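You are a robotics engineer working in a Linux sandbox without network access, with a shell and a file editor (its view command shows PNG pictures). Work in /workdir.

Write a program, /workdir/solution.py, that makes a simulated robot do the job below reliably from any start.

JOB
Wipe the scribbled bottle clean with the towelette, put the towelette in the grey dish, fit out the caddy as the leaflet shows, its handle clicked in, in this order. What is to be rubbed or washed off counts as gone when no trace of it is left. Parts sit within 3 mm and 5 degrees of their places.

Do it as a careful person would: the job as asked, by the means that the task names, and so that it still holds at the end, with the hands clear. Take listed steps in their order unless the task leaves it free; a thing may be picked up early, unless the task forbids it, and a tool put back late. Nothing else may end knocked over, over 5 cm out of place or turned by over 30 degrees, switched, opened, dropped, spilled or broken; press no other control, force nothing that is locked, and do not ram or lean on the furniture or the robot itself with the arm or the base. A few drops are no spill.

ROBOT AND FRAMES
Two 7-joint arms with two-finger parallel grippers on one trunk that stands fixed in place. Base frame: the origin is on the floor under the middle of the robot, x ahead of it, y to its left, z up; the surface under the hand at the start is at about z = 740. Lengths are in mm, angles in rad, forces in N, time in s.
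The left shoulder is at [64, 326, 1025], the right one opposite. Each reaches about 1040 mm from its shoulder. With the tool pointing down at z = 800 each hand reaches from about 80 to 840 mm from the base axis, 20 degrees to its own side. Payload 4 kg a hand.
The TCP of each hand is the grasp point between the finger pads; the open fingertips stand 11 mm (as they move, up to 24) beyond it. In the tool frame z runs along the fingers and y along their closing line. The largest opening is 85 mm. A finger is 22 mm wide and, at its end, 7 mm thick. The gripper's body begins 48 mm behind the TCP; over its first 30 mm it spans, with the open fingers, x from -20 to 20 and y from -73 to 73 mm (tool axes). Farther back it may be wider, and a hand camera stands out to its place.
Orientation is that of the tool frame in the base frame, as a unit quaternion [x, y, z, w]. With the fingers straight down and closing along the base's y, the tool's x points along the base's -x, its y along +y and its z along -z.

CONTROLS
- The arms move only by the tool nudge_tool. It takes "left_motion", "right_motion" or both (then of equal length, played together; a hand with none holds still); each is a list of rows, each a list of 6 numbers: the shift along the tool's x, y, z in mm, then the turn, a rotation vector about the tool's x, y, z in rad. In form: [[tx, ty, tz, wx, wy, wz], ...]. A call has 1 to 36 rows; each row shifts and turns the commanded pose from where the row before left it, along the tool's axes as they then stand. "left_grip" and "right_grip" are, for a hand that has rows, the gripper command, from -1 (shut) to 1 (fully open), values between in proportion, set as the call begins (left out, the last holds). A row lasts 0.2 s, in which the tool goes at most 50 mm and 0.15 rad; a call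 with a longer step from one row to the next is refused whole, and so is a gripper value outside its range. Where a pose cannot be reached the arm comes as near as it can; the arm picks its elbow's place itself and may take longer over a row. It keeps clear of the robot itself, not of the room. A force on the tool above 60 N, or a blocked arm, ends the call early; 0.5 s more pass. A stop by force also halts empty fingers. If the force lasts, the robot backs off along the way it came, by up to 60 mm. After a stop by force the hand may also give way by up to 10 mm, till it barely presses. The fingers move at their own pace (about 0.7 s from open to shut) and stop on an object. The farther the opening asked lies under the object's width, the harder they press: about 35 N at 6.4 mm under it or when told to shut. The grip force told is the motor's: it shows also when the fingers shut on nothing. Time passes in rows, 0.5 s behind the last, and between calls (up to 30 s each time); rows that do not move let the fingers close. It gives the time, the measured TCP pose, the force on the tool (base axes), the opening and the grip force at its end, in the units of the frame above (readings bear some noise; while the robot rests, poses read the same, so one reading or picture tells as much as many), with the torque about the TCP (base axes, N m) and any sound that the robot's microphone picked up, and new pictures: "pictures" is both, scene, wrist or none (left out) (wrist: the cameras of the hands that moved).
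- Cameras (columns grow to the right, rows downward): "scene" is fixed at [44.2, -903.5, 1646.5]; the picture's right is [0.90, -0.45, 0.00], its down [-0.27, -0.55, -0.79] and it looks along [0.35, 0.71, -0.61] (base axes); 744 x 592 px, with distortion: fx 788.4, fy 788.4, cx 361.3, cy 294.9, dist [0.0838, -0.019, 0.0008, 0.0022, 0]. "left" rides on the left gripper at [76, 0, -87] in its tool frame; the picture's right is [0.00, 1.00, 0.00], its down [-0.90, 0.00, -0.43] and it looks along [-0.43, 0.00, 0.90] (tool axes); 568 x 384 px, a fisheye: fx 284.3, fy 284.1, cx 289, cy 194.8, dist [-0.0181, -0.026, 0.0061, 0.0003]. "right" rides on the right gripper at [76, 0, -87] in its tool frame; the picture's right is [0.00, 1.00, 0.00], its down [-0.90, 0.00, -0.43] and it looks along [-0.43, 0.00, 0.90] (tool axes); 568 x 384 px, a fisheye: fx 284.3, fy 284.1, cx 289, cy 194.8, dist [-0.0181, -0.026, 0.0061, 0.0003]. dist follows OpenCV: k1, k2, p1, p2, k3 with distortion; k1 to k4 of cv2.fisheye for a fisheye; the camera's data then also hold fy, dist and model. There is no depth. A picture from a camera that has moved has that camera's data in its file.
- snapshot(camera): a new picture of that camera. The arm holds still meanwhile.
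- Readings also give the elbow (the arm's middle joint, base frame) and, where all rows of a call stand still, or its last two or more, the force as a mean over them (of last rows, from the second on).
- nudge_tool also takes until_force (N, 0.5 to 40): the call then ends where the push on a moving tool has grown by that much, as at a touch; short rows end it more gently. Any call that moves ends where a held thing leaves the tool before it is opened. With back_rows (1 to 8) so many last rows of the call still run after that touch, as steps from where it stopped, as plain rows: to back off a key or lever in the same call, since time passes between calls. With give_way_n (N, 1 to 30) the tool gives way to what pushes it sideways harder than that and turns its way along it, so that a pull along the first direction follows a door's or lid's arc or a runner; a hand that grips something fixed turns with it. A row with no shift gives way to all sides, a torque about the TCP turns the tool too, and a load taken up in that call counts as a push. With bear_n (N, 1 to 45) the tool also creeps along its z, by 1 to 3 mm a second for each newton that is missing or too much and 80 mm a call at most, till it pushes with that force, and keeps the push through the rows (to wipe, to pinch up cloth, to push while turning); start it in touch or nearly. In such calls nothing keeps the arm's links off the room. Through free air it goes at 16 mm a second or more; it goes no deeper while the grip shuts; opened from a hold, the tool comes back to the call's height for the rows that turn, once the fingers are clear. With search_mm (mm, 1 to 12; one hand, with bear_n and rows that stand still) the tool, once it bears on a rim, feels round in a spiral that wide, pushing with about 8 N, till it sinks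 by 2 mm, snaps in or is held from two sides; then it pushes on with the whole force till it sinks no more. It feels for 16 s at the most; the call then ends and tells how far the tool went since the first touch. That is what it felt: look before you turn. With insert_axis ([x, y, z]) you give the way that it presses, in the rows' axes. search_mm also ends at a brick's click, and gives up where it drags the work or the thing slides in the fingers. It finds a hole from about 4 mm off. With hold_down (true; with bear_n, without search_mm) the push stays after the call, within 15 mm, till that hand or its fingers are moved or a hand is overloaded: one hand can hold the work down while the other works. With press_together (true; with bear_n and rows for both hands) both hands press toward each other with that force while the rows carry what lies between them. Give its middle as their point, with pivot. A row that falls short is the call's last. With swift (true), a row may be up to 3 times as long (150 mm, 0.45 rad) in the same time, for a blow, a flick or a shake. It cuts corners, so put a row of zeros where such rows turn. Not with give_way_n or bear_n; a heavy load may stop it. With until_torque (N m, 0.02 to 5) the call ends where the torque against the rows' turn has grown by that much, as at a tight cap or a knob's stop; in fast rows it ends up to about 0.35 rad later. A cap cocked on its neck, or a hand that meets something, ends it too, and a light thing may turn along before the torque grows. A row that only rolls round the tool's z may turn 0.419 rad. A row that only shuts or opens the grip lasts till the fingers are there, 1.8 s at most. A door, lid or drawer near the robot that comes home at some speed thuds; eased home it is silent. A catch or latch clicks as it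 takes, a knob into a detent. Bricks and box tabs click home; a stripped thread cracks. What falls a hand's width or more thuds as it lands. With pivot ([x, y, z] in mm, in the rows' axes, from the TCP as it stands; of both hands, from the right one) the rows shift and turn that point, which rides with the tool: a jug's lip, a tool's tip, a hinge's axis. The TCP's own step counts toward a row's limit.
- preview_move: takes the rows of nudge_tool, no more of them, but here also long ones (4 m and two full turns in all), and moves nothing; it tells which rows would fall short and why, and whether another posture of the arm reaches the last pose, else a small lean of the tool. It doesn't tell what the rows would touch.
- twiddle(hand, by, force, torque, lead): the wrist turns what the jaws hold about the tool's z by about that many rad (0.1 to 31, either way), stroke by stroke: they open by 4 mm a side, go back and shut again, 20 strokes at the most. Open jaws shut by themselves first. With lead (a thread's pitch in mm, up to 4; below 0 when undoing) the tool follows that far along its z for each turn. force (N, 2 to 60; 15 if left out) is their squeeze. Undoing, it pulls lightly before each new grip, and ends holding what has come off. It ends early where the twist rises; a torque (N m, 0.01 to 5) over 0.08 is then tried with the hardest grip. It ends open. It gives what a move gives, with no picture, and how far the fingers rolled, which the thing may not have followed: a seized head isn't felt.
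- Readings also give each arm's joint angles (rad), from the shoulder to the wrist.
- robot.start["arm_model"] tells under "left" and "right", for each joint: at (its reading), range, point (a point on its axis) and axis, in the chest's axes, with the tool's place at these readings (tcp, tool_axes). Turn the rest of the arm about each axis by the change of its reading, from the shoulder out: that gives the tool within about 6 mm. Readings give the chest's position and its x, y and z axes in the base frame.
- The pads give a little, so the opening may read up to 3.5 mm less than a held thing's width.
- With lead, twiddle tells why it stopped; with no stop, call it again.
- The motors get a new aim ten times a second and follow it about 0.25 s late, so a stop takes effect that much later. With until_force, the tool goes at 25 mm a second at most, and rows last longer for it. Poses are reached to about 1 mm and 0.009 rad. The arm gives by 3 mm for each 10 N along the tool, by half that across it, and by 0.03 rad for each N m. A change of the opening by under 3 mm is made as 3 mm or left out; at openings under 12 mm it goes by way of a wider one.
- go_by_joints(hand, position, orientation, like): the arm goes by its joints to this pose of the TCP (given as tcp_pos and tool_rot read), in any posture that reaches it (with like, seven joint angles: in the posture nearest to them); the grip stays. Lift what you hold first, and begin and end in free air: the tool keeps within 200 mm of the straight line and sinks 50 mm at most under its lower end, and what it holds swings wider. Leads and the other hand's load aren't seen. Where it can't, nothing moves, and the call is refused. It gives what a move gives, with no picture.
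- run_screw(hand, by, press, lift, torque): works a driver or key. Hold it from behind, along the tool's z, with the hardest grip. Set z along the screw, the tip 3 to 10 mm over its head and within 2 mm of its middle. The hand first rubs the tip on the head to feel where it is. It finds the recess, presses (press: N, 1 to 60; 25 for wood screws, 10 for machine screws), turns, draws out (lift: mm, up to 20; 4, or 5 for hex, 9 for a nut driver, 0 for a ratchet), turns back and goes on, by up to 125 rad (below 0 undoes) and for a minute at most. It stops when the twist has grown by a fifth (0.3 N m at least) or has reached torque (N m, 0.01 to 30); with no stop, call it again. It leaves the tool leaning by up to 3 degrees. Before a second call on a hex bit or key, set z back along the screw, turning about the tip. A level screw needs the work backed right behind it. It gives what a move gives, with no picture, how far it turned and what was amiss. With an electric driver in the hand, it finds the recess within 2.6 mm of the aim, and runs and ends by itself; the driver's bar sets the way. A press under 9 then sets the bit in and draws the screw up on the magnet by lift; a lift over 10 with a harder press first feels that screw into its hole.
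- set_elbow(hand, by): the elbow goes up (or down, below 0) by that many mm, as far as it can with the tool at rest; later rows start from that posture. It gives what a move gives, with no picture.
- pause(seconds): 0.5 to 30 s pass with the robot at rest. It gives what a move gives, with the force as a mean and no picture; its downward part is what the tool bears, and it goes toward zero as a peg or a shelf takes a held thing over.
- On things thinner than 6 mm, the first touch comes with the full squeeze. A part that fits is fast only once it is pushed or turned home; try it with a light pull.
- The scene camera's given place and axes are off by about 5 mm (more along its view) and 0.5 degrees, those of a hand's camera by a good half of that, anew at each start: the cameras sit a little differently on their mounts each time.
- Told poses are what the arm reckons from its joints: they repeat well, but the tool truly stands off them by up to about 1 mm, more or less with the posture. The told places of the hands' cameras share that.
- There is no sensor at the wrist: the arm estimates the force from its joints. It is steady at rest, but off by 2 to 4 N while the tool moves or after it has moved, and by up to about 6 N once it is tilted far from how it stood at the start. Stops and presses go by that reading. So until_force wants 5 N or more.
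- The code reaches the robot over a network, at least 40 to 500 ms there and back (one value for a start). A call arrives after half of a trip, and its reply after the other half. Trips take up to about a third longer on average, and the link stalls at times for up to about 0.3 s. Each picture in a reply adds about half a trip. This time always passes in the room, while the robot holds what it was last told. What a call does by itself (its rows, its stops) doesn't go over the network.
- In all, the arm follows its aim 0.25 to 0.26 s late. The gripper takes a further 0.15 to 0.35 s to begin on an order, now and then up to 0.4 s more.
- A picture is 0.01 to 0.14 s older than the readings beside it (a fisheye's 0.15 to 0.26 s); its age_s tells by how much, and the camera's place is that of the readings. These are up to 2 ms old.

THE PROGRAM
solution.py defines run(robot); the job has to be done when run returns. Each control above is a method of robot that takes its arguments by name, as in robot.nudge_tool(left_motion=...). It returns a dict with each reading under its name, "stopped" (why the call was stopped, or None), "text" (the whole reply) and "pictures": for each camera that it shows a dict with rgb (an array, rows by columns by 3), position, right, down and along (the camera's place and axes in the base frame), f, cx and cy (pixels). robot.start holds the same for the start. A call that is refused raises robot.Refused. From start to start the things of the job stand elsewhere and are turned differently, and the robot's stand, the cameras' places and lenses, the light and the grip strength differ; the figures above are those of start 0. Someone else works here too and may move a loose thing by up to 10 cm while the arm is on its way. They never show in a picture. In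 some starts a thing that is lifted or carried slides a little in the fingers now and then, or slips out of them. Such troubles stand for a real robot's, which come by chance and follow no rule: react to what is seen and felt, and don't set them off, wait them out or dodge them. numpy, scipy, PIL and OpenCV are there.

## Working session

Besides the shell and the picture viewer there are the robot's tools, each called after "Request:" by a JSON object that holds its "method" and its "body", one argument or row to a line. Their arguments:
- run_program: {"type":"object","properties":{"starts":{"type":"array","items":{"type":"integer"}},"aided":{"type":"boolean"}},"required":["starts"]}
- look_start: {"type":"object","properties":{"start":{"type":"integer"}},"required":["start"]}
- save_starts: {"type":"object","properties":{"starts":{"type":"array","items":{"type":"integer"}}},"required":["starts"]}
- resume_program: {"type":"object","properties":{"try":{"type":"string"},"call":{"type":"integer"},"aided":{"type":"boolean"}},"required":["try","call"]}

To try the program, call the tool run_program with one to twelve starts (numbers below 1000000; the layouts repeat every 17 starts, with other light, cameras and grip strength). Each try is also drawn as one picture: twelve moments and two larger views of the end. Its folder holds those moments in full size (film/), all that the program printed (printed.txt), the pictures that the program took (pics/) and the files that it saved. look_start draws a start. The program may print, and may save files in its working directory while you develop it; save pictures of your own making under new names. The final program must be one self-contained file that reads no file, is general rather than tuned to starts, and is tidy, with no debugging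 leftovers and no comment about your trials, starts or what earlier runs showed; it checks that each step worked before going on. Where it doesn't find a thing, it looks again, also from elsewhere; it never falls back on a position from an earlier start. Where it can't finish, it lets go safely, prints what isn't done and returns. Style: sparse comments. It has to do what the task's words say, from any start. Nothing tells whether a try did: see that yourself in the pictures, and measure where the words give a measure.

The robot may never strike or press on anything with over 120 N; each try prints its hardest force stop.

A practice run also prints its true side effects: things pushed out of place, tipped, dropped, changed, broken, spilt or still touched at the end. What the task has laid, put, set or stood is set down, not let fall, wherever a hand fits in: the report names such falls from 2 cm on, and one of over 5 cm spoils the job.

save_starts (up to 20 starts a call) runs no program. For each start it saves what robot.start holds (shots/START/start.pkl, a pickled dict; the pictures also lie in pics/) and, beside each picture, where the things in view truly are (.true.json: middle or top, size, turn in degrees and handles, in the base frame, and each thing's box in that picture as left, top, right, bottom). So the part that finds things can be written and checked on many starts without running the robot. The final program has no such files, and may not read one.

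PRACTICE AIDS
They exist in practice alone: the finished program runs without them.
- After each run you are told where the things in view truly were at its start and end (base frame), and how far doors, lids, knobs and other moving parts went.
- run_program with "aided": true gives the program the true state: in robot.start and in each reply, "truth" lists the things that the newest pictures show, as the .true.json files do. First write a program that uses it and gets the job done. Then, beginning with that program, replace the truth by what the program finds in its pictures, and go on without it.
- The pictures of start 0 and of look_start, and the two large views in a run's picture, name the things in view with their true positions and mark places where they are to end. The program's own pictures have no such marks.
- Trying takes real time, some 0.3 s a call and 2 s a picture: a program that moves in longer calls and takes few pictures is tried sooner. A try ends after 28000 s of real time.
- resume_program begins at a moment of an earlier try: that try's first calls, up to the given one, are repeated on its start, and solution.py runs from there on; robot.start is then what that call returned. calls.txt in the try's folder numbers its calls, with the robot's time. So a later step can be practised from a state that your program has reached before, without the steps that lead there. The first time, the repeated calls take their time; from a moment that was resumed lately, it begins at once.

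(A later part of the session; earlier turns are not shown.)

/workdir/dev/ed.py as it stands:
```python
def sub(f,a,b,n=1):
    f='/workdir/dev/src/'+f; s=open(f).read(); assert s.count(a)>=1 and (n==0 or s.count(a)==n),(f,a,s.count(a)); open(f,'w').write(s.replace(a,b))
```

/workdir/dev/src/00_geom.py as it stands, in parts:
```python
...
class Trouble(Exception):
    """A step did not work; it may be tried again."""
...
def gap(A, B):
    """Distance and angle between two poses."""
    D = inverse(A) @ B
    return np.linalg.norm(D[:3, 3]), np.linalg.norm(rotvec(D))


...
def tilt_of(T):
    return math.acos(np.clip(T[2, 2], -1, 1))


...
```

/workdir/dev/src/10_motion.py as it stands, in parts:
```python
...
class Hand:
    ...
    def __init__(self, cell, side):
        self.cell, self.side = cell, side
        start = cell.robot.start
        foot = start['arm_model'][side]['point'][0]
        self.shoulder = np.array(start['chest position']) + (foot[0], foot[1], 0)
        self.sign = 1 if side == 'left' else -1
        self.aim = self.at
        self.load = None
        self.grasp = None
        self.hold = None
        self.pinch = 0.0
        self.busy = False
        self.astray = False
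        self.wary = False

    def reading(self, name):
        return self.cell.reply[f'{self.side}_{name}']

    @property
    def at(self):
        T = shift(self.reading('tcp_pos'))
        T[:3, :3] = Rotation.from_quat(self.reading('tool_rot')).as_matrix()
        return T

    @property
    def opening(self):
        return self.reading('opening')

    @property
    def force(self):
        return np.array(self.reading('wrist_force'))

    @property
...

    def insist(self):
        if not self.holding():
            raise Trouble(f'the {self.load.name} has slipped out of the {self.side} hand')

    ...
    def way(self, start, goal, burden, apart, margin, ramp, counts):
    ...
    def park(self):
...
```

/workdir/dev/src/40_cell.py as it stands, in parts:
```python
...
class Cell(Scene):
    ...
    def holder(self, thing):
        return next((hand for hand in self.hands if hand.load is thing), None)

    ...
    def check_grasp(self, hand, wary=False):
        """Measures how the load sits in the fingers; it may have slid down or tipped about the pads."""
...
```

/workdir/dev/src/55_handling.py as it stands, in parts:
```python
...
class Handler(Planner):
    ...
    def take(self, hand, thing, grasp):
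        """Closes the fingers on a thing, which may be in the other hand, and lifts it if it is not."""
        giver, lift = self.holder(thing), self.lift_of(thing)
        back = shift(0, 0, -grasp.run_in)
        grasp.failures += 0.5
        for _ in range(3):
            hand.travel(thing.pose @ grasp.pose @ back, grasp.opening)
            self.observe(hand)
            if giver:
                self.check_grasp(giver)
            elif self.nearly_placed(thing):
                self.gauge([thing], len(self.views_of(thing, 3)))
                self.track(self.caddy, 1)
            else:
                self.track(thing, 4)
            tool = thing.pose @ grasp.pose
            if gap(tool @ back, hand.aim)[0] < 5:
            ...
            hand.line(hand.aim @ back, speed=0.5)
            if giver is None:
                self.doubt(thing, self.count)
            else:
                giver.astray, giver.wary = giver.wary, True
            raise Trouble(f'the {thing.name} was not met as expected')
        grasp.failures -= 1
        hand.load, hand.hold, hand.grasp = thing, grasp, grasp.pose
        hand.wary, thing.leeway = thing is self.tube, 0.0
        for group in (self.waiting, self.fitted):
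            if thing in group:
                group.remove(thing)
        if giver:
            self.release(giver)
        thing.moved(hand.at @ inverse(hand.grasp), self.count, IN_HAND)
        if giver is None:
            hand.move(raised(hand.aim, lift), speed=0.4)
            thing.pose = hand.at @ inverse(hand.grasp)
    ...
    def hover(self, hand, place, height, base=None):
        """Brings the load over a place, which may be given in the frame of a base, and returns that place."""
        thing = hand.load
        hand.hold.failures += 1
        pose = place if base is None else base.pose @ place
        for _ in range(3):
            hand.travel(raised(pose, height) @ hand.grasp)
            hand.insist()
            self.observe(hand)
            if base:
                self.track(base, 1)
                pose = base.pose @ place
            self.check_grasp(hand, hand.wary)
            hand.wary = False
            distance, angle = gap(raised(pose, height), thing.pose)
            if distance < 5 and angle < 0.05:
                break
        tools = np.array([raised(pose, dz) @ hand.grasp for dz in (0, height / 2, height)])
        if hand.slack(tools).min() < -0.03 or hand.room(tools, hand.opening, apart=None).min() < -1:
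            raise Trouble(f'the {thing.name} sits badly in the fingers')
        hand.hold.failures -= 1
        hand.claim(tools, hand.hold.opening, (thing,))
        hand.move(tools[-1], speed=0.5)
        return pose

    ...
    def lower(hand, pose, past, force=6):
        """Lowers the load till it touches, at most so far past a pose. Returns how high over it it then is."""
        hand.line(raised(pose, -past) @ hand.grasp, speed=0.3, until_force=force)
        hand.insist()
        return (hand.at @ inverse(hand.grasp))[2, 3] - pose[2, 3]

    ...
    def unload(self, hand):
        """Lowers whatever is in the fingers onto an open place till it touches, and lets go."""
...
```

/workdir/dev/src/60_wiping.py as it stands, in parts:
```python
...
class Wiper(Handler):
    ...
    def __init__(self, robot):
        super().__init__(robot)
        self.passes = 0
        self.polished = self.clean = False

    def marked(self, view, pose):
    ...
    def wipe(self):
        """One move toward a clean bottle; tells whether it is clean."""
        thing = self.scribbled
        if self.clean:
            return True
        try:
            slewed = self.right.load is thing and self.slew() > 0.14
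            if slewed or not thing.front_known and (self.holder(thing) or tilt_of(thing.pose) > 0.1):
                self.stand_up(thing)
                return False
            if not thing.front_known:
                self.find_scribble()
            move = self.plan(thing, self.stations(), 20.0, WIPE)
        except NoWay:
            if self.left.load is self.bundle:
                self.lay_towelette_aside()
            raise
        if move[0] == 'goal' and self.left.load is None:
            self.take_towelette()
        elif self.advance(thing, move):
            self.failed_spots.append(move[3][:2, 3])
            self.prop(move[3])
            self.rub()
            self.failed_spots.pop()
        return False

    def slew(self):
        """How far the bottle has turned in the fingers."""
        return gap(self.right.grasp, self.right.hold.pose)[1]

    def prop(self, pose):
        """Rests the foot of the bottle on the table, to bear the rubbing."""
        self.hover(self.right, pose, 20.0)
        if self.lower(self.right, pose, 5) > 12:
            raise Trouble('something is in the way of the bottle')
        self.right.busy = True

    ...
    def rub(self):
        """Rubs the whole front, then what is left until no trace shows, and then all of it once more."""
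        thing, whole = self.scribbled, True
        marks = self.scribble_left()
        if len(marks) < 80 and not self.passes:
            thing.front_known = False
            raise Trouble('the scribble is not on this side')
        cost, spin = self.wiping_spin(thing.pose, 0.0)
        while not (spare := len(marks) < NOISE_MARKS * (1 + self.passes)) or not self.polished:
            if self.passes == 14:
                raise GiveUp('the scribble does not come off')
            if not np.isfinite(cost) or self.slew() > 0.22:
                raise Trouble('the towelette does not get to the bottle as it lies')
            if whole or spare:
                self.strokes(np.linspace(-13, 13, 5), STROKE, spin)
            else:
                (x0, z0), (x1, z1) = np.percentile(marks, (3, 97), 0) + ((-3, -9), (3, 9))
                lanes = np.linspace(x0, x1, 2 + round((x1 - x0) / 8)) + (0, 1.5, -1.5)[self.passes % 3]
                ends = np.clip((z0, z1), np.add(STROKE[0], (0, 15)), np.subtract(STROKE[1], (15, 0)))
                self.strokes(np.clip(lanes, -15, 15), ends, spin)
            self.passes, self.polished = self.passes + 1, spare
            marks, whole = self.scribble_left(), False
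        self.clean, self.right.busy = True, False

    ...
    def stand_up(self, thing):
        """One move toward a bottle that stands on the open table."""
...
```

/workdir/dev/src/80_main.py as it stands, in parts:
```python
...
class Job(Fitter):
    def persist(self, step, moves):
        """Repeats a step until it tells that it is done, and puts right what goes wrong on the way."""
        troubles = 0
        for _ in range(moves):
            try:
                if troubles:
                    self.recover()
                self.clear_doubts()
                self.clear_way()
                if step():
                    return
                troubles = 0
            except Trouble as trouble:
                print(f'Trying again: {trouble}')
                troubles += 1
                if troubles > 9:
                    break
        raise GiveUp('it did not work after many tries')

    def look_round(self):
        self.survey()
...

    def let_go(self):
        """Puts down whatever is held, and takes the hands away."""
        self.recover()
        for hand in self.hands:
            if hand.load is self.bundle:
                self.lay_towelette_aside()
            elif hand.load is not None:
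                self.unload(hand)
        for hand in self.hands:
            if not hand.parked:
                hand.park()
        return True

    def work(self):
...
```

View /tmp/s180.png

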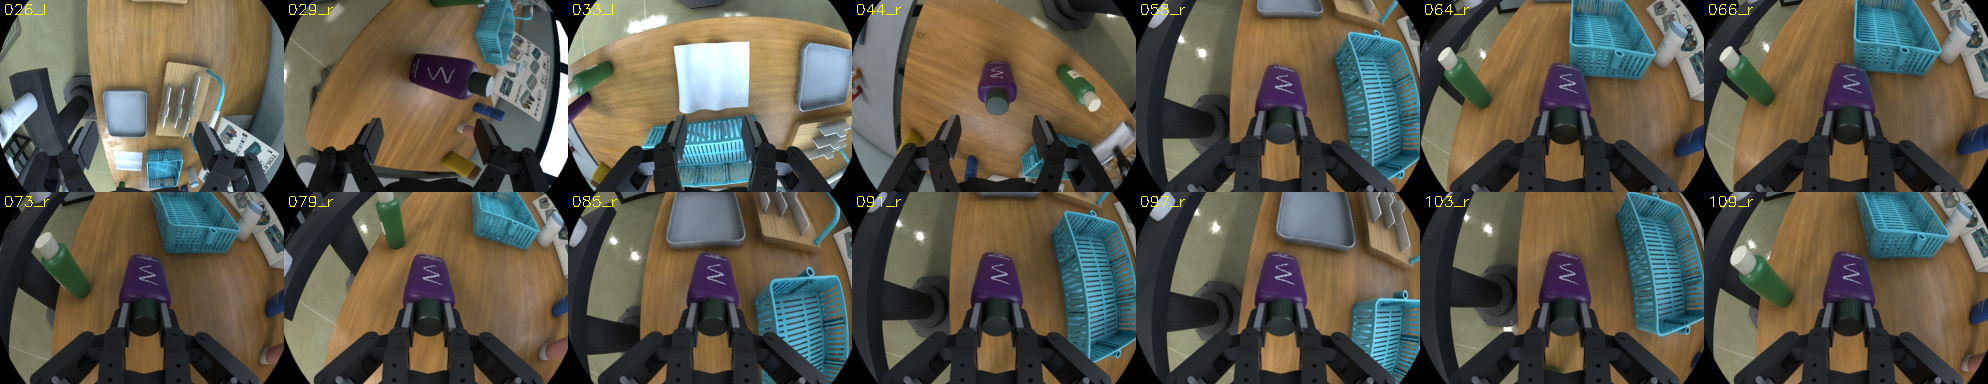

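View /workdir/runs/026_start180/film.png

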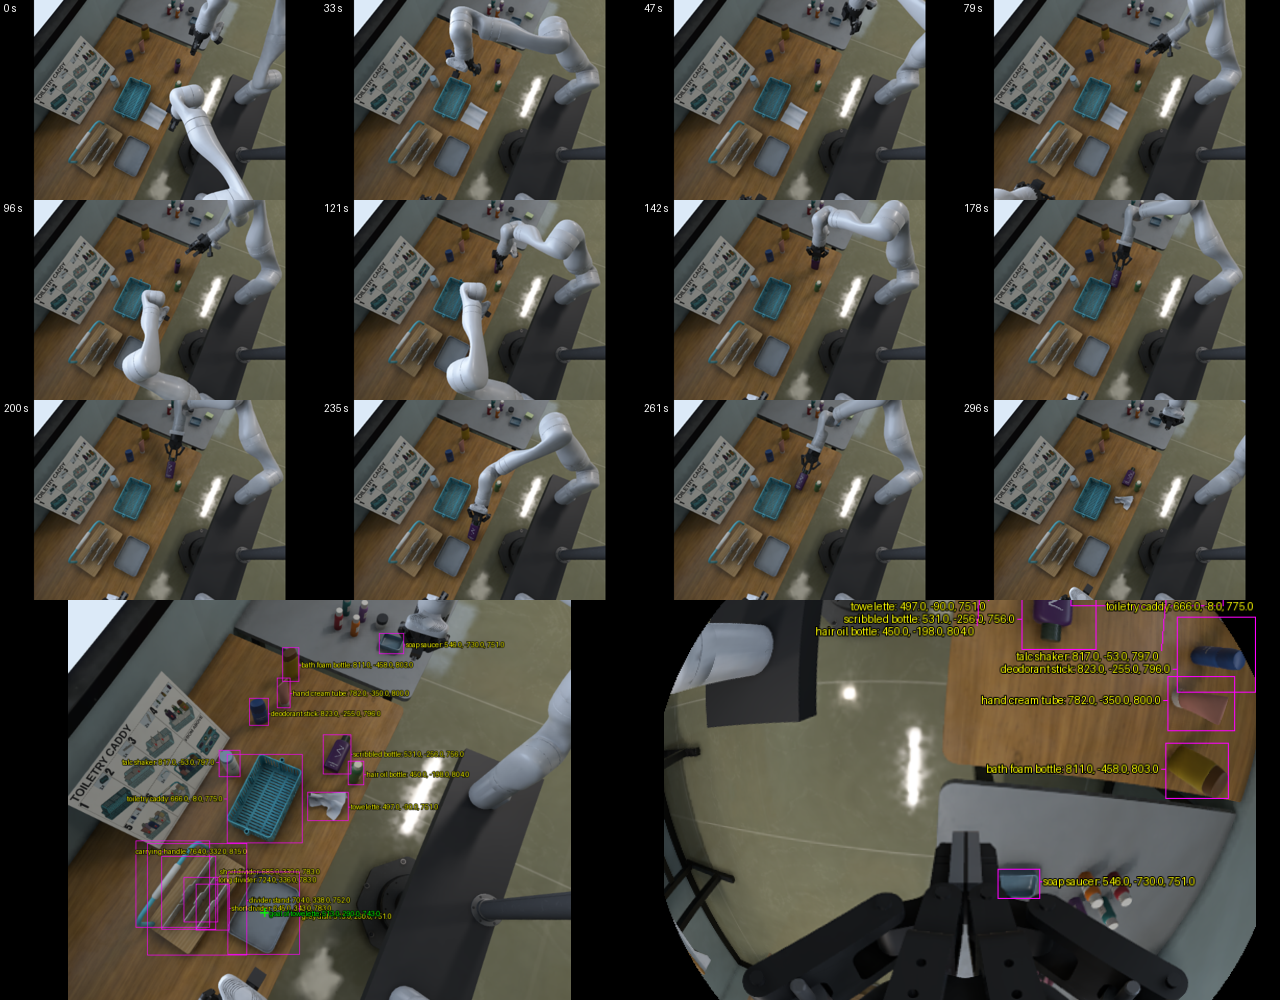

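```bash
cd /workdir/dev; cat src/22_grasps.py src/50_plan.py
```

```text
# ---------------------------------------------------------------- grasps

SEAT, CARRY, WIPE = 'seat', 'carry', 'wipe'


class Grasp:
    """A tool pose in a thing's frame, with the thing's width between the pads and the job that it is fit for."""

    def __init__(self, thing, pose, cost, role=SEAT, spare=14.0):
        self.pose, self.cost, self.role = pose, cost, role
        cloud = carry(inverse(pose), np.vstack([thing.edge_points + s * thing.edge_runs for s in (-0.3, 0, 0.3)]))
        self.width = 30.0
        for _ in range(2):
            tip = tip_reach(self.width)
            pinched = cloud[(np.abs(cloud - (0, 0, tip - 18.5)) < (11, 60, 18.5)).all(1)]
            self.width = min(2 * np.abs(pinched[:, 1]).max(initial=0), 80.0)
        self.opening = min(self.width + spare, FULL_OPENING)
        swept = cloud[(np.abs(cloud[:, 0]) < 25) & (np.abs(cloud[:, 1]) < self.opening / 2 + 15)]
        self.run_in = float(np.clip(tip - swept[:, 2].min(initial=0) + 30, 65, 95))
        self.sound = 2 < self.width < (43 if thing.soft else 78)
        self.failures = 0
        for opening, back in ((self.width, 0), (self.opening, 0), (self.opening, 20), (self.opening, 40)):
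            balls = hand_balls(opening)
            balls = balls[balls[:, 2] < tip - (42 if opening == self.width else -9)]
            gaps = KDTree(cloud).query(balls[:, :3] - (0, 0, back))[0] - balls[:, 3]
            self.sound = self.sound and gaps.min() > 0.5


def from_above(z, spin, pitch, roll=0.0, x=0.0):
    return shift(x, 0, z) @ turn(roll, 0, 0) @ turn(0, 0, spin) @ turn(0, pitch, 0) @ DOWN


def bottle_grasps(thing, height, cap=None):
    """From above or aslant at the given height of the TCP, from the side for a lying bottle, and by the cap."""
    spins = np.arange(0, 2 * math.pi, math.pi / (8 if thing.round else 2))
    pitches = np.array([0, 0.2, -0.2, 0.4, -0.4, 0.6, -0.6, 0.8, -0.8])
    for spin in spins:
        across = 0.0 if thing.round else 0.7 * abs(math.sin(spin))
        for pitch in pitches:
            yield Grasp(thing, from_above(height - 12 * abs(math.sin(pitch)), spin, pitch), across + abs(pitch))
        wide, thick = thing.half[:2] if across > 0.3 else thing.half[1::-1]
        for pitch, share in ((0.8, 1.4), (1.0, 1.4), (1.3, 1.4), (1.57, 1.4), (0.75, 0.8), (1.0, 0.85), (1.3, 1),
                             (1.57, 1), (1.9, 1), (2.2, 1), (1.2, 1.88), (1.57, 1.84), (1.57, 0.4), (1.9, 0.4)):
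            at_end = abs(share - 1) > 0.5
            beyond = tip_reach(20 if at_end else 2 * wide)
            beyond += (11 * abs(math.cos(pitch)) - min(thick, 20) + 4) / math.sin(pitch)
            for side in (1, -1):
                pose = from_above(share * thing.half[2], spin, side * pitch) @ shift(0, 0, -max(beyond, 0))
                yield Grasp(thing, pose, across + pitch + 2 * at_end, CARRY, 10 if at_end else 14)
    for spin in np.arange(0, 2 * math.pi, math.pi / 6) if cap else ():
        for pitch in pitches:
            z = cap + 25.5 * math.cos(pitch) + 11 * abs(math.sin(pitch))
            yield Grasp(thing, from_above(z, spin, pitch), 0.8 + 1.3 * abs(pitch))


def wiping_grasps(thing):
    """Across the width of the shoulders, with the hand's camera over the front."""
    for lean in (0.26, 0.42, 0.1):
        pose = from_above(98, math.pi / 2, 0, lean)
        yield Grasp(thing, pose, 0.5 + 3 * abs(lean - 0.26), WIPE)


def divider_grasps(thing):
    """By the edges of the tab, by the faces, and across the plate when it lies flat."""
    length = thing.half[0]
    for side in (1, -1):
        for pitch in (0, 0.15, -0.15, 0.3, -0.3, 0.45, -0.45, 0.6, -0.6):
            pose = from_above(59.5, side * math.pi / 2, pitch) @ shift(0, 0, -tip_reach(39))
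            yield Grasp(thing, pose, abs(pitch))
        spin = (1 - side) * math.pi / 2
        for pitch in (0, 0.35, -0.35):
            yield Grasp(thing, from_above(74, spin, pitch), 1 + abs(pitch))
        for x in (length - 20, 20 - length):
            for z, pitch in ((56, 0), (44, math.copysign(0.8, x)), (28, math.copysign(1.57, x)), (0, math.pi)):
                yield Grasp(thing, from_above(z, spin, pitch, x=x), 2, CARRY)
        for x in sorted({0, 56, -56, length - 14, 14 - length}):
            for roll in (math.pi / 2, -math.pi / 2):
                for depth in (1.0, 8.0):
                    pose = from_above(28 if x else 38, spin, 0, x=x)
                    pose = turned_in_place(pose, (roll, 0, 0)) @ shift(0, 0, depth - tip_reach(56 if x else 76))
                    yield Grasp(thing, pose, 1.5 + abs(x) / 200 - depth / 20, CARRY, 10)


def handle_grasps(thing):
    """Round the sleeve from any side, by the bar next to it, and by a leg when it lies flat."""
    for spin in (0, math.pi):
        for roll in (0, 0.2, -0.2, 0.4, -0.4, 0.6, -0.6):
            for pitch in (0, 0.25, -0.25):
                pose = from_above(130, spin, pitch, roll) @ shift(0, 0, -8)
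                yield Grasp(thing, pose, abs(roll) + 1.5 * abs(pitch), spare=18)
        for roll in (1.0, -1.0, 1.3, -1.3, 1.57, -1.57, 1.9, -1.9):
            for x in (0, 38, -38, 68, -68):
                for depth in (7.5, 15):
                    pose = from_above(130, spin, 0, roll, x) @ shift(0, 0, depth - tip_reach(18))
                    yield Grasp(thing, pose, 1.5 + abs(x) / 100 - depth / 30, CARRY)
        for x, z, side, pitch in itertools.product((124.5, -124.5), (45, 80), (1, -1), (0, 0.45, -0.45)):
            pose = shift(x, 0, z) @ turn(side * math.pi / 2, 0, 0) @ from_above(0, spin + math.pi / 2, pitch)
            yield Grasp(thing, pose @ shift(0, 0, 5.5 - 10 * abs(pitch) - tip_reach(12)), 3 + abs(pitch), CARRY)


def grasps_of(thing):
    tops = {'conditioner bottle': (108, 108.5), 'hair oil': (107, 106.5), 'bath foam': (119,), 'hand cream': (114,),
            'deodorant': (105,), 'talc': (104,)}
    if thing.name in tops:
        grasps = list(bottle_grasps(thing, *tops[thing.name]))
        grasps += wiping_grasps(thing) if thing.name == 'conditioner bottle' else []
    else:
        grasps = handle_grasps(thing) if thing.name == 'handle' else divider_grasps(thing)
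    return [grasp for grasp in grasps if grasp.sound]


# ---------------------------------------------------------------- planning

NUDGE_LIFT, TABLE_LIFT, SLOT_LIFT, LOOSE_LIFT, CADDY_LIFT = 3.0, 14.0, 30.0, 50.0, 82.0
SLIDE = 30.0
RELAY_COST = 3.0


def run_in(tool, length, count=6):
    return np.array([tool @ shift(0, 0, -d) for d in np.linspace(0, length, count)])


class Berth:
    """A pose of a thing, and what it costs each hand (rows) to hold it there by each grasp (columns).

    The costs go by reach at first; the room round a grasp is looked at only when that grasp is about to win.
    """

    def __init__(self, cell, thing, grasps, pose, lift, extra=0.0, leeway=0.0):
        self.cell, self.thing, self.grasps, self.pose, self.lift = cell, thing, grasps, pose, lift
        self.leeway = leeway
        self.tools = pose @ np.array([grasp.pose for grasp in grasps])
        backs = self.tools.copy()
        backs[:, :3, 3] -= self.tools[:, :3, 2] * [[grasp.run_in] for grasp in grasps]
        slack = np.array([np.min([hand.slack(T) for T in (self.tools, backs, raised(self.tools, lift))], 0)
                          for hand in cell.hands])
        lean = np.arccos(np.clip(-self.tools[:, 2, 2], -1, 1))
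        own = np.array([grasp.cost for grasp in grasps])
        self.cost = np.where(slack > 0.02, 5 * np.maximum(0.25 - slack, 0) + 0.2 * lean + own / 2, np.inf) + extra
        self.cost[[hand.load not in (None, thing) for hand in cell.hands]] = np.inf
        self.checked = np.zeros(self.cost.shape, bool)
        for i, hand in enumerate(cell.hands):
            if hand.load is thing:
                yaws = hand.unwound([state_of(hand.aim), state_of(self.tools[-1])])[:, 3]
                self.cost[i, -1] += 0.12 * abs(yaws[1] - yaws[0])

    def room(self, hand, grasp, absent=()):
        tool = self.pose @ grasp.pose
        rise = np.array([raised(tool, dz) for dz in np.linspace(0, self.lift, 4)])
        return min(hand.room(poses, opening, ignore=(self.thing, *absent), apart=None).min()
                   for poses, opening in ((run_in(tool, grasp.run_in), grasp.opening), (rise, grasp.width)))

    def check(self, i, j):
        """Adds the cost of tight room; tells whether it was known already."""
        if self.checked[i, j]:
            return True
        hand, grasp = self.cell.hands[i], self.grasps[j]
        room = self.room(hand, grasp)
        free = room > 0.4 - self.leeway
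        if free and hand.load is self.thing and grasp.pose is hand.grasp:
            free = hand.route(hand.aim, raised(self.tools[j], self.lift), hand.opening, hand.load, hand.grasp, None)
        self.cost[i, j] += 0.2 * max(7 - room, 0) if free else np.inf
        self.checked[i, j] = True
        return False

    def best(self, i, count):
        """The cheapest grasps of one hand."""
        while True:
            order = [j for j in np.argsort(self.cost[i])[:count] if np.isfinite(self.cost[i, j])]
            if all([self.check(i, j) for j in order]):
                return order


def link(source, targets, thorough=True):
    """The cheapest carry from a berth to one of the targets: (cost, hand's index, grasp's index, target)."""
    while True:
        totals = source.cost + np.array([target.cost for target in targets])
        k, i, j = np.unravel_index(totals.argmin(), totals.shape)
        if not thorough or not np.isfinite(totals[k, i, j]) or source.check(i, j) and targets[k].check(i, j):
            return totals[k, i, j], i, j, targets[k]


def cheapest(options, price):
    """The option of least price, and that price. price(option, thorough) is a lower bound unless it is thorough."""
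    bounds = [price(option, False) for option in options]
    best = np.inf, None
    for tried, k in enumerate(np.argsort(bounds)):
        if bounds[k] >= best[0] or tried > 12 and best[1] is not None:
            break
        best = min(best, (price(options[k], True), options[k]), key=lambda pair: pair[0])
    return best


class Planner(Cell):
    """Chooses hands, grasps and places to put things down between two grasps."""

    def lift_of(self, thing):
        if thing in self.waiting:
            return SLOT_LIFT
        if self.over_caddy(thing):
            return NUDGE_LIFT if self.nearly_placed(thing) else CADDY_LIFT
        return LOOSE_LIFT if thing.play is LOOSE else TABLE_LIFT

    def source(self, thing):
        """The berth that a thing is in; for a thing in hand, the grasp as measured is its last column."""
        hand = self.holder(thing)
        if hand is None:
            failures = np.array([grasp.failures for grasp in thing.grasps])
            return Berth(self, thing, thing.grasps, thing.pose, self.lift_of(thing), 1.2 * failures, thing.leeway)
        held = copy.copy(hand.hold)
        held.pose = hand.grasp
        source = Berth(self, thing, [*thing.grasps, held], thing.pose, 0.0, np.inf)
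        source.cost[self.hands.index(hand), -1] = 0.0
        source.checked[:] = True
        return source

    def targets(self, source, goals, lift, role):
        extra = np.array([1.2 * grasp.failures if grasp.role == role else np.inf for grasp in source.grasps])
        return [Berth(self, source.thing, source.grasps, pose, lift, extra + cost) for pose, cost in goals]

    def spoilt(self, points):
        """The extra cost of places on the table near to those where something went wrong."""
        away = np.linalg.norm(points[:, None, :2] - np.reshape(self.failed_spots, (-1, 2)), axis=-1)
        return np.maximum(1.5 - away / 70, 0).sum(1)

    def free_spots(self, thing, count=14, spacing=75, least=45, ignore=()):
        """Open places on the table, each with a cost, the best first."""
        spots = np.stack(np.meshgrid(np.arange(300, 760, 20), np.arange(-420, 421, 20), TABLE + 3), -1).reshape(-1, 3)
        room = np.minimum(self.distance(spots, np.zeros(len(spots)), (thing, *ignore), 0.0),
                          self.inside_table(spots) - 30)
        cost = np.maximum(120 - room, 0) / 50 + np.linalg.norm(spots[:, :2] - (440, 0), axis=1) / 500
        cost += np.where(room < least, np.inf, self.spoilt(spots))
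        chosen = []
        while len(chosen) < count and np.isfinite(cost.min()):
            chosen.append((spots[cost.argmin(), :2], cost.min()))
            cost[np.linalg.norm(spots[:, :2] - chosen[-1][0], axis=1) < spacing] = np.inf
        return chosen

    def relays(self, source, rests):
        """Berths on the open table."""
        thing, berths = source.thing, []
        for spot, cost in self.free_spots(thing):
            cost += np.linalg.norm(spot - thing.centre[:2]) / 700 + 0.3 * self.random.random()
            for pose in np.concatenate([self.resting([spot], rest, thing.middle, 8) for rest in rests]):
                points = carry(pose, thing.balls[:, :3])
                free = self.distance(points, thing.balls[:, 3], (thing,), 0.0).min()
                if free > 15 and self.inside_table(points).min() > 30:
                    berths.append(Berth(self, thing, source.grasps, pose, TABLE_LIFT + SLIDE, cost / 2))
        return berths

    def plan(self, thing, goals, lift, role):
        """The next move toward one of the goals, each a pose and a cost.

        A move is (kind, hand, grasp, pose of the thing, the other hand's grasp).
        """
        source = self.source(thing)
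        goals = self.targets(source, goals, lift, role)
        upright_rest = thing in self.bottles

        def move(kind, carried):
            _, i, j, berth = carried
            return kind, self.hands[i], source.grasps[j], berth.pose, None

        direct = link(source, goals)
        if direct[0] < (np.inf if lift == NUDGE_LIFT else RELAY_COST):
            return move('goal', direct)
        if upright_rest:
            cost, relay = cheapest(self.relays(source, thing.rests[:1]), lambda berth, thorough:
                                   link(source, [berth], thorough)[0] + link(berth, goals, thorough)[0])
            if cost + 1 < direct[0]:
                return move('rest', link(source, [relay]))
        if np.isfinite(direct[0]) and (upright_rest or direct[0] < 2 * RELAY_COST):
            return move('goal', direct)
        handed = None if upright_rest else self.hand_over(source, goals)
        if handed:
            return handed
        if np.isfinite(direct[0]):
            return move('goal', direct)
        for rests in (thing.rests[:1], thing.rests[1:]):
            aside = self.aside(source, rests)
            if aside:
                return move('rest', aside)
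        handed = self.hand_over(source, self.relays(source, thing.rests)[::5]) if self.holder(thing) else None
        if handed:
            return handed
        self.stuck = thing
        raise NoWay(f'there is no way to move the {thing.name}')

    def aside(self, source, rests):
        """A carry to an open place where the thing is easy to take again."""
        def price(berth, thorough):
            choices = np.minimum(np.isfinite(berth.cost).mean(1), 0.4).sum()
            return link(source, [berth], thorough)[0] + 6 * (0.8 - choices)

        berth = cheapest(self.relays(source, rests), price)[1] if rests else None
        return berth and link(source, [berth])

    def blocker(self, thing):
        """The neighbour that most keeps the fingers from a thing and can be put aside, or None."""
        source, points = self.source(thing), carry(thing.pose, thing.balls[:, :3])
        near = [other for other in (*self.bottles, *self.slots)
                if other is not thing and not self.holder(other) and (other in self.bottles or other not in self.fitted)
                and other.distance(carry(inverse(other.pose), points)).min() < 130]
        choices = [(self.hands[i], source.grasps[j]) for i, j in np.argwhere(np.isfinite(source.cost))]
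        choices = [choice for choice in choices if source.room(*choice, near) > -thing.leeway - 1]

        def room(*absent):
            return max((min(source.room(*choice, absent), 3) for choice in choices), default=0)

        gains = {other: room(other) - room() for other in near}
        for other in sorted(near, key=gains.get, reverse=True):
            if gains[other] > 2 and self.aside(self.source(other), other.rests[:1]):
                return other
        return None

    def pulls(self, thing):
        """Shifts along the table that bring a lying thing to more room or nearer, the best first."""
        points, radii = carry(thing.pose, thing.balls[:, :3]) + 3 * UP, np.maximum(thing.balls[:, 3], 4)
        least, options = np.minimum(self.distance(points, radii, (thing,), 0.0), 0) - 1.5, []
        for way in map(heading, np.arange(24) * math.pi / 12 + yaw_of(thing.pose)):
            for pull in np.arange(7, 250, 7)[:, None] * way:
                free = self.distance(points + pull, radii, (thing,), 0.0)
                if (free < least).any() or self.inside_table(points + pull).min() < 30:
                    break
                spot = (thing.centre + pull)[:2]
                reach = min(np.linalg.norm(spot - hand.shoulder[:2]) for hand in self.hands)
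                cost = 0.04 * np.linalg.norm(pull) + 0.03 * np.linalg.norm(spot - (480, 0)) + 0.3 * max(reach - 660, 0)
                cost += 4 * self.random.random() - np.minimum(free, 45).mean() - min(free.min(), 30) / 2
                if np.linalg.norm(pull) > 15:
                    options.append((cost, pull))
        return [pull for _, pull in sorted(options, key=lambda option: option[0])]

    def presses(self, thing):
        """Hands and tools with shut fingertips on top of a lying thing."""
        grips = [(0, 0, 130), (124.5, 0, 70), (-124.5, 0, 70)] if thing is self.handle else [thing.middle]
        grips += [(s * (thing.half[0] - 15), 0, z) for s in (1, -1) for z in (28, 12, 44) if thing in self.dividers]
        for grip in carry(thing.pose, grips):
            above = carry(inverse(thing.pose), grip + 200 * UP)
            top = grip + (200 - min(box_hits(above, -thing.pose[2:3, :3], thing.boxes)[0], 200)) * UP
            for hand in self.hands:
                leans = [size * heading(hand.bearing(top) - math.pi / 2 + side)
                         for size, side in ((0, 0), (-0.25, 0), *itertools.product((0.3, 0.6, 0.9), (0, 0.8, -0.8)))]
                for lean, k in itertools.product(leans, range(8)):
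                    tool = hanging(top, k * math.pi / 4, lean) @ shift(0, 0, -tip_reach(0))
                    tool[2, 3] += 9 * np.linalg.norm(tool[2, :2])
                    if hand.load is None and top[2] < TABLE + 65 and self.free_to_press(hand, tool, thing):
                        yield hand, tool

    @staticmethod
    def free_to_press(hand, tool, thing):
        poses = run_in(raised(tool, 8), 50, 2)
        return hand.slack(poses).min() > 0.03 and hand.room(poses, 0.0, ignore=(thing,), apart=None).min() > 3

    def dragging(self, thing):
        """A hand, its tool pressing on a lying thing, and the shift to drag it by; or None."""
        presses = list(self.presses(thing))
        for pull in self.pulls(thing)[:60]:
            for hand, tool in presses:
                if all(self.free_to_press(hand, shift(t * pull) @ tool, thing) for t in (1, 0.5, 0.25, 0.75)):
                    return hand, tool, pull
        return None

    def hand_over(self, source, goals):
        """A move that passes the thing from one hand to the other, in the air."""
        options = []
        for i in (0, 1):
            takes = {k: goal.cost[1 - i, k] for goal in goals for k in goal.best(1 - i, 8)}
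            options += [(source.cost[i, j] + cost, i, j, k) for j in source.best(i, 14) for k, cost in takes.items()]
        tries = 0
        for _, i, j, k in sorted(options):
            given, taken = source.grasps[j], source.grasps[k]
            if tries < 25 and self.fingers_apart(given, taken) > 3:
                tries += 1
                pose = self.meeting(source.thing, self.hands[i], given, taken)
                if pose is not None:
                    return 'pass', self.hands[i], given, pose, taken
        return None

    @staticmethod
    def fingers_apart(given, taken):
        """The least gap between two grippers while one comes in and the other goes."""
        def balls(grasp, opening, length):
            shape = hand_balls(opening)
            poses = run_in(grasp.pose, length, 4 if length else 1)
            return carry(poses, shape[:, :3]).reshape(-1, 3), np.tile(shape[:, 3], len(poses))

        return min(ball_gaps(balls(a, a.width, 0), balls(b, b.opening, b.run_in)).min()
                   for a, b in ((given, taken), (taken, given)))

    def meeting(self, thing, giver, given, taken, count=4000):
        """A low pose in the air at which both hands reach the thing, or None."""
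        taker, draw = giver.other, self.random
        between_tools = unit(given.pose[:3, 2] + taken.pose[:3, 2])
        level = Rotation.align_vectors([-UP], [between_tools])[0]
        turns = (Rotation.from_rotvec(draw.normal(size=(count, 3)) * (0.3, 0.3, 0))
                 * Rotation.from_rotvec(draw.uniform(-math.pi, math.pi, (count, 1)) * UP) * level)
        points = draw.uniform((350, -200, TABLE + 60), (620, 200, TABLE + 280), (count, 3))
        poses = stacked(turns, points - turns.apply(thing.middle))
        slack = np.min([hand.slack(poses @ grasp.pose @ shift(0, 0, -back))
                        for hand, grasp in ((giver, given), (taker, taken)) for back in (0, grasp.run_in)], 0)
        cost = 6 * np.maximum(0.3 - slack, 0) + (points[:, 2] - TABLE) / 150 + np.abs(points[:, 0] - 480) / 300
        for pose in [poses[k] for k in np.argsort(cost) if slack[k] > 0.06][:80]:
            ways = [(hand, run_in(pose @ grasp.pose, grasp.run_in, 3), grasp.opening)
                    for hand, grasp in ((giver, given), (taker, taken))]
            if giver.room(ways[0][1][:1], given.width, thing, given.pose, apart=None)[0] < 25:
                continue
            if min(hand.room(*way, ignore=(thing,), apart=None).min() for hand, *way in ways) < 18:
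                continue
            first, second = (hand.swept(*way) for hand, *way in ways)
            arm = first[1] > 35
            if ball_gaps((first[0][arm], first[1][arm]), second).min() > 25:
                return pose
        return None
```

```bash
cd /workdir/dev; python3 - <<'E'
from ed import sub
sub('10_motion.py','''        self.pinch = 0.0
        self.busy = False
''','''        self.pinch = 0.0
        self.firm = 0.0
        self.busy = False
''')
sub('10_motion.py','''    def insist(self):
''','''    @property
    def slid(self):
        """Whether the fingers now hold a thinner part of the load than they took."""
        return self.opening < self.firm

    def insist(self):
''')
sub('55_handling.py','''        hand.wary, thing.leeway = thing is self.tube, 0.0
''','''        hand.wary, hand.firm, thing.leeway = thing is self.tube, hand.opening - 7, 0.0
''')
sub('55_handling.py','''            self.check_grasp(hand, hand.wary)
''','''            self.check_grasp(hand, hand.wary or hand.slid)
''')
sub('60_wiping.py','''        self.polished = self.clean = False
''','''        self.polished = self.clean = self.regrasp = False
''')
sub('60_wiping.py','''            slewed = self.right.load is thing and self.slew() > 0.14
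            if slewed or not thing.front_known and (self.holder(thing) or tilt_of(thing.pose) > 0.1):
''','''            self.regrasp = self.right.load is thing and (self.regrasp or not self.well_held(0.14))
            if self.regrasp or not thing.front_known and (self.holder(thing) or tilt_of(thing.pose) > 0.1):
''')
sub('60_wiping.py','''    def slew(self):
        """How far the bottle has turned in the fingers."""
        return gap(self.right.grasp, self.right.hold.pose)[1]
''','''    def well_held(self, slew):
        """Whether the bottle has neither slid off its shoulders nor turned by more than so much in the fingers."""
        return not self.right.slid and gap(self.right.grasp, self.right.hold.pose)[1] < slew
''')
sub('60_wiping.py','''        if self.lower(self.right, pose, 5) > 12:
            raise Trouble('something is in the way of the bottle')
''','''        if self.right.slid or self.lower(self.right, pose, 5) > 12:
            self.regrasp = self.right.wary = True
            raise Trouble('the bottle does not come to rest as it should')
''')
sub('60_wiping.py','''self.slew() > 0.22:''','''not self.well_held(0.22):''')
sub('80_main.py','''                if troubles > 9:
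                    break
''','''                if troubles > 9:
                    break
                for hand in self.hands:
                    hand.astray |= troubles == 6 and hand.load in self.order
''')
sub('80_main.py','''        """Repeats a step until it tells that it is done, and puts right what goes wrong on the way."""
''','''        """Repeats a step until it tells that it is done, and puts right what goes wrong on the way.

        After many troubles in a row, what is held is put down and taken afresh.
        """
''')
sub('80_main.py','''    def let_go(self):
        """Puts down whatever is held, and takes the hands away."""
''','''    def let_go(self, upright_first):
        """Puts down whatever is held, and takes the hands away."""
''')
sub('80_main.py','''            elif hand.load is not None:
                self.unload(hand)
        for hand in self.hands:
            if not hand.parked:
                hand.park()
        return True
''','''            elif hand.load in self.bottles and upright_first:
                self.stand_up(hand.load)
            elif hand.load is not None:
                self.unload(hand)
        for hand in self.hands:
            hand.park()
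''')
sub('80_main.py','''        for _ in range(3):
            try:
                return self.let_go()
''','''        for attempt in range(4):
            try:
                return self.let_go(attempt == 0)
''')
E
grep -n "slew\|astray" src/*.py devlog.py; cat inject.py; cat onlywipe.py; grep -n "let_go\|wrap\|def " devlog.py | head -30
```

```text
src/10_motion.py:96:        self.astray = False
src/40_cell.py:281:        hand.astray = pixels > 300 and not self.borne_out(sights, pose, 0.25)
src/40_cell.py:282:        if hand.astray:
src/55_handling.py:51:                giver.astray, giver.wary = giver.wary, True
src/55_handling.py:212:            if hand.load is not None and (hand.astray or hand.load is self.stuck):
src/55_handling.py:276:        hand.astray = False
src/60_wiping.py:120:    def well_held(self, slew):
src/60_wiping.py:122:        return not self.right.slid and gap(self.right.grasp, self.right.hold.pose)[1] < slew
src/70_fitting.py:64:        """What is in a hand or astray in the caddy comes first."""
src/80_main.py:27:                    hand.astray |= troubles == 6 and hand.load in self.order

# ---- practice only: the hand opens in mid-carry, to exercise the recovery code
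_LIMIT = [700]
_follow = Hand.follow
def _drop_follow(hand, way, width=None):
    job, t = hand.cell, hand.load
    if not hasattr(job, '_todo'):
        job._rng = np.random.default_rng(int(job.robot.start['pictures']['left']['rgb'].sum()))
        job._todo = _CHOOSE(job, job._rng)
    if t in job._todo and gap(way[0][0], way[-1][-1])[0] > 120:
        job._todo.remove(t)
        poses = [T for leg in way for T in resampled(leg)]
        k = max(int(len(poses) * job._rng.uniform(0.05, 1.0)), 2)
        opening = hand.opening
        hand.send(poses[:k - 1]); hand.send(poses[k - 1:k + 2], min(opening + 14, 85)); hand.send([hand.aim] * 4); hand.grip(0.0)
        raise Trouble(f'TEST DROP {t.name} at {hand.at[:3, 3].round()}')
    return _follow(hand, way, width)
Hand.follow = _drop_follow
def _CHOOSE(job, rng):
    return [job.handle, job.dividers[rng.choice([0, 0, 1, 2])], job.bottles[rng.integers(6)]]
Job.fit_out = lambda job: True
_LIMIT = [220]
5:def _truth(job):
12:def _err(job, thing):
18:        s += f" ERR {(c-t['centre']).round(1)} {wrap(math.degrees(yaw_of(thing.pose))-t.get('yaw',0), 360 if 'oil' in thing.name else 180):.1f} t{t.get('tilt')}"
20:def _short(a):
29:def _p(*a): print(' '.join(' '.join(map(str, a)).split()).replace('[ ', '[').replace('. ', ' ').replace('.]', ']').join((' '*(len(a[0])-len(a[0].lstrip())), '')))
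30:def _trace(name, after=None, enter=True):
32:    def g(job, *a, **k):
47:for _n in ('take', 'set_down', 'pass_on', 'seat', 'seat_handle', 'press_handle', 'recover', 'unload', 'take_towelette', 'drop_towelette', 'rub', 'let_go'): _trace(_n)
59:def _snap(job, label):
69:def _av(job, camera, picture, tcp, balls):
75:    def _w(f, n):
76:        def g(job, *a, **k):
81:def _tv(hand, goal, *a, **k):
```

```bash
cd /workdir/dev && ls && cat build.sh && wc -l src/* && diff <(cat final_v1.py) ../solution.py && echo same
```

```text
aid.py
base.py
build.sh
devlog.py
e1.py
e2.py
e3.py
e4.py
e5.py
e6.py
ed.py
final_v1.py
hook.py
inject.py
lab.py
logs.py
mont.py
nowipe.py
onlyparts.py
onlywipe.py
ortho.py
rep.py
showclass.py
src
t
train.py
#!/bin/sh
# build.sh final | dev [patch files]
cd /workdir/dev
if [ "$1" = final ]; then cat src/*.py > ../solution.py; else shift; cat src/*.py devlog.py "$@" hook.py > ../solution.py; fi
python3 -m py_compile ../solution.py && rm -rf ../__pycache__ && wc -l ../solution.py
   156 src/00_geom.py
   362 src/10_motion.py
   239 src/20_things.py
   111 src/22_grasps.py
    31 src/25_palette.py
   166 src/30_vision.py
   386 src/35_finding.py
   411 src/40_cell.py
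   304 src/50_plan.py
   277 src/55_handling.py
   295 src/60_wiping.py
   249 src/70_fitting.py
    79 src/80_main.py
  3066 total
same
```

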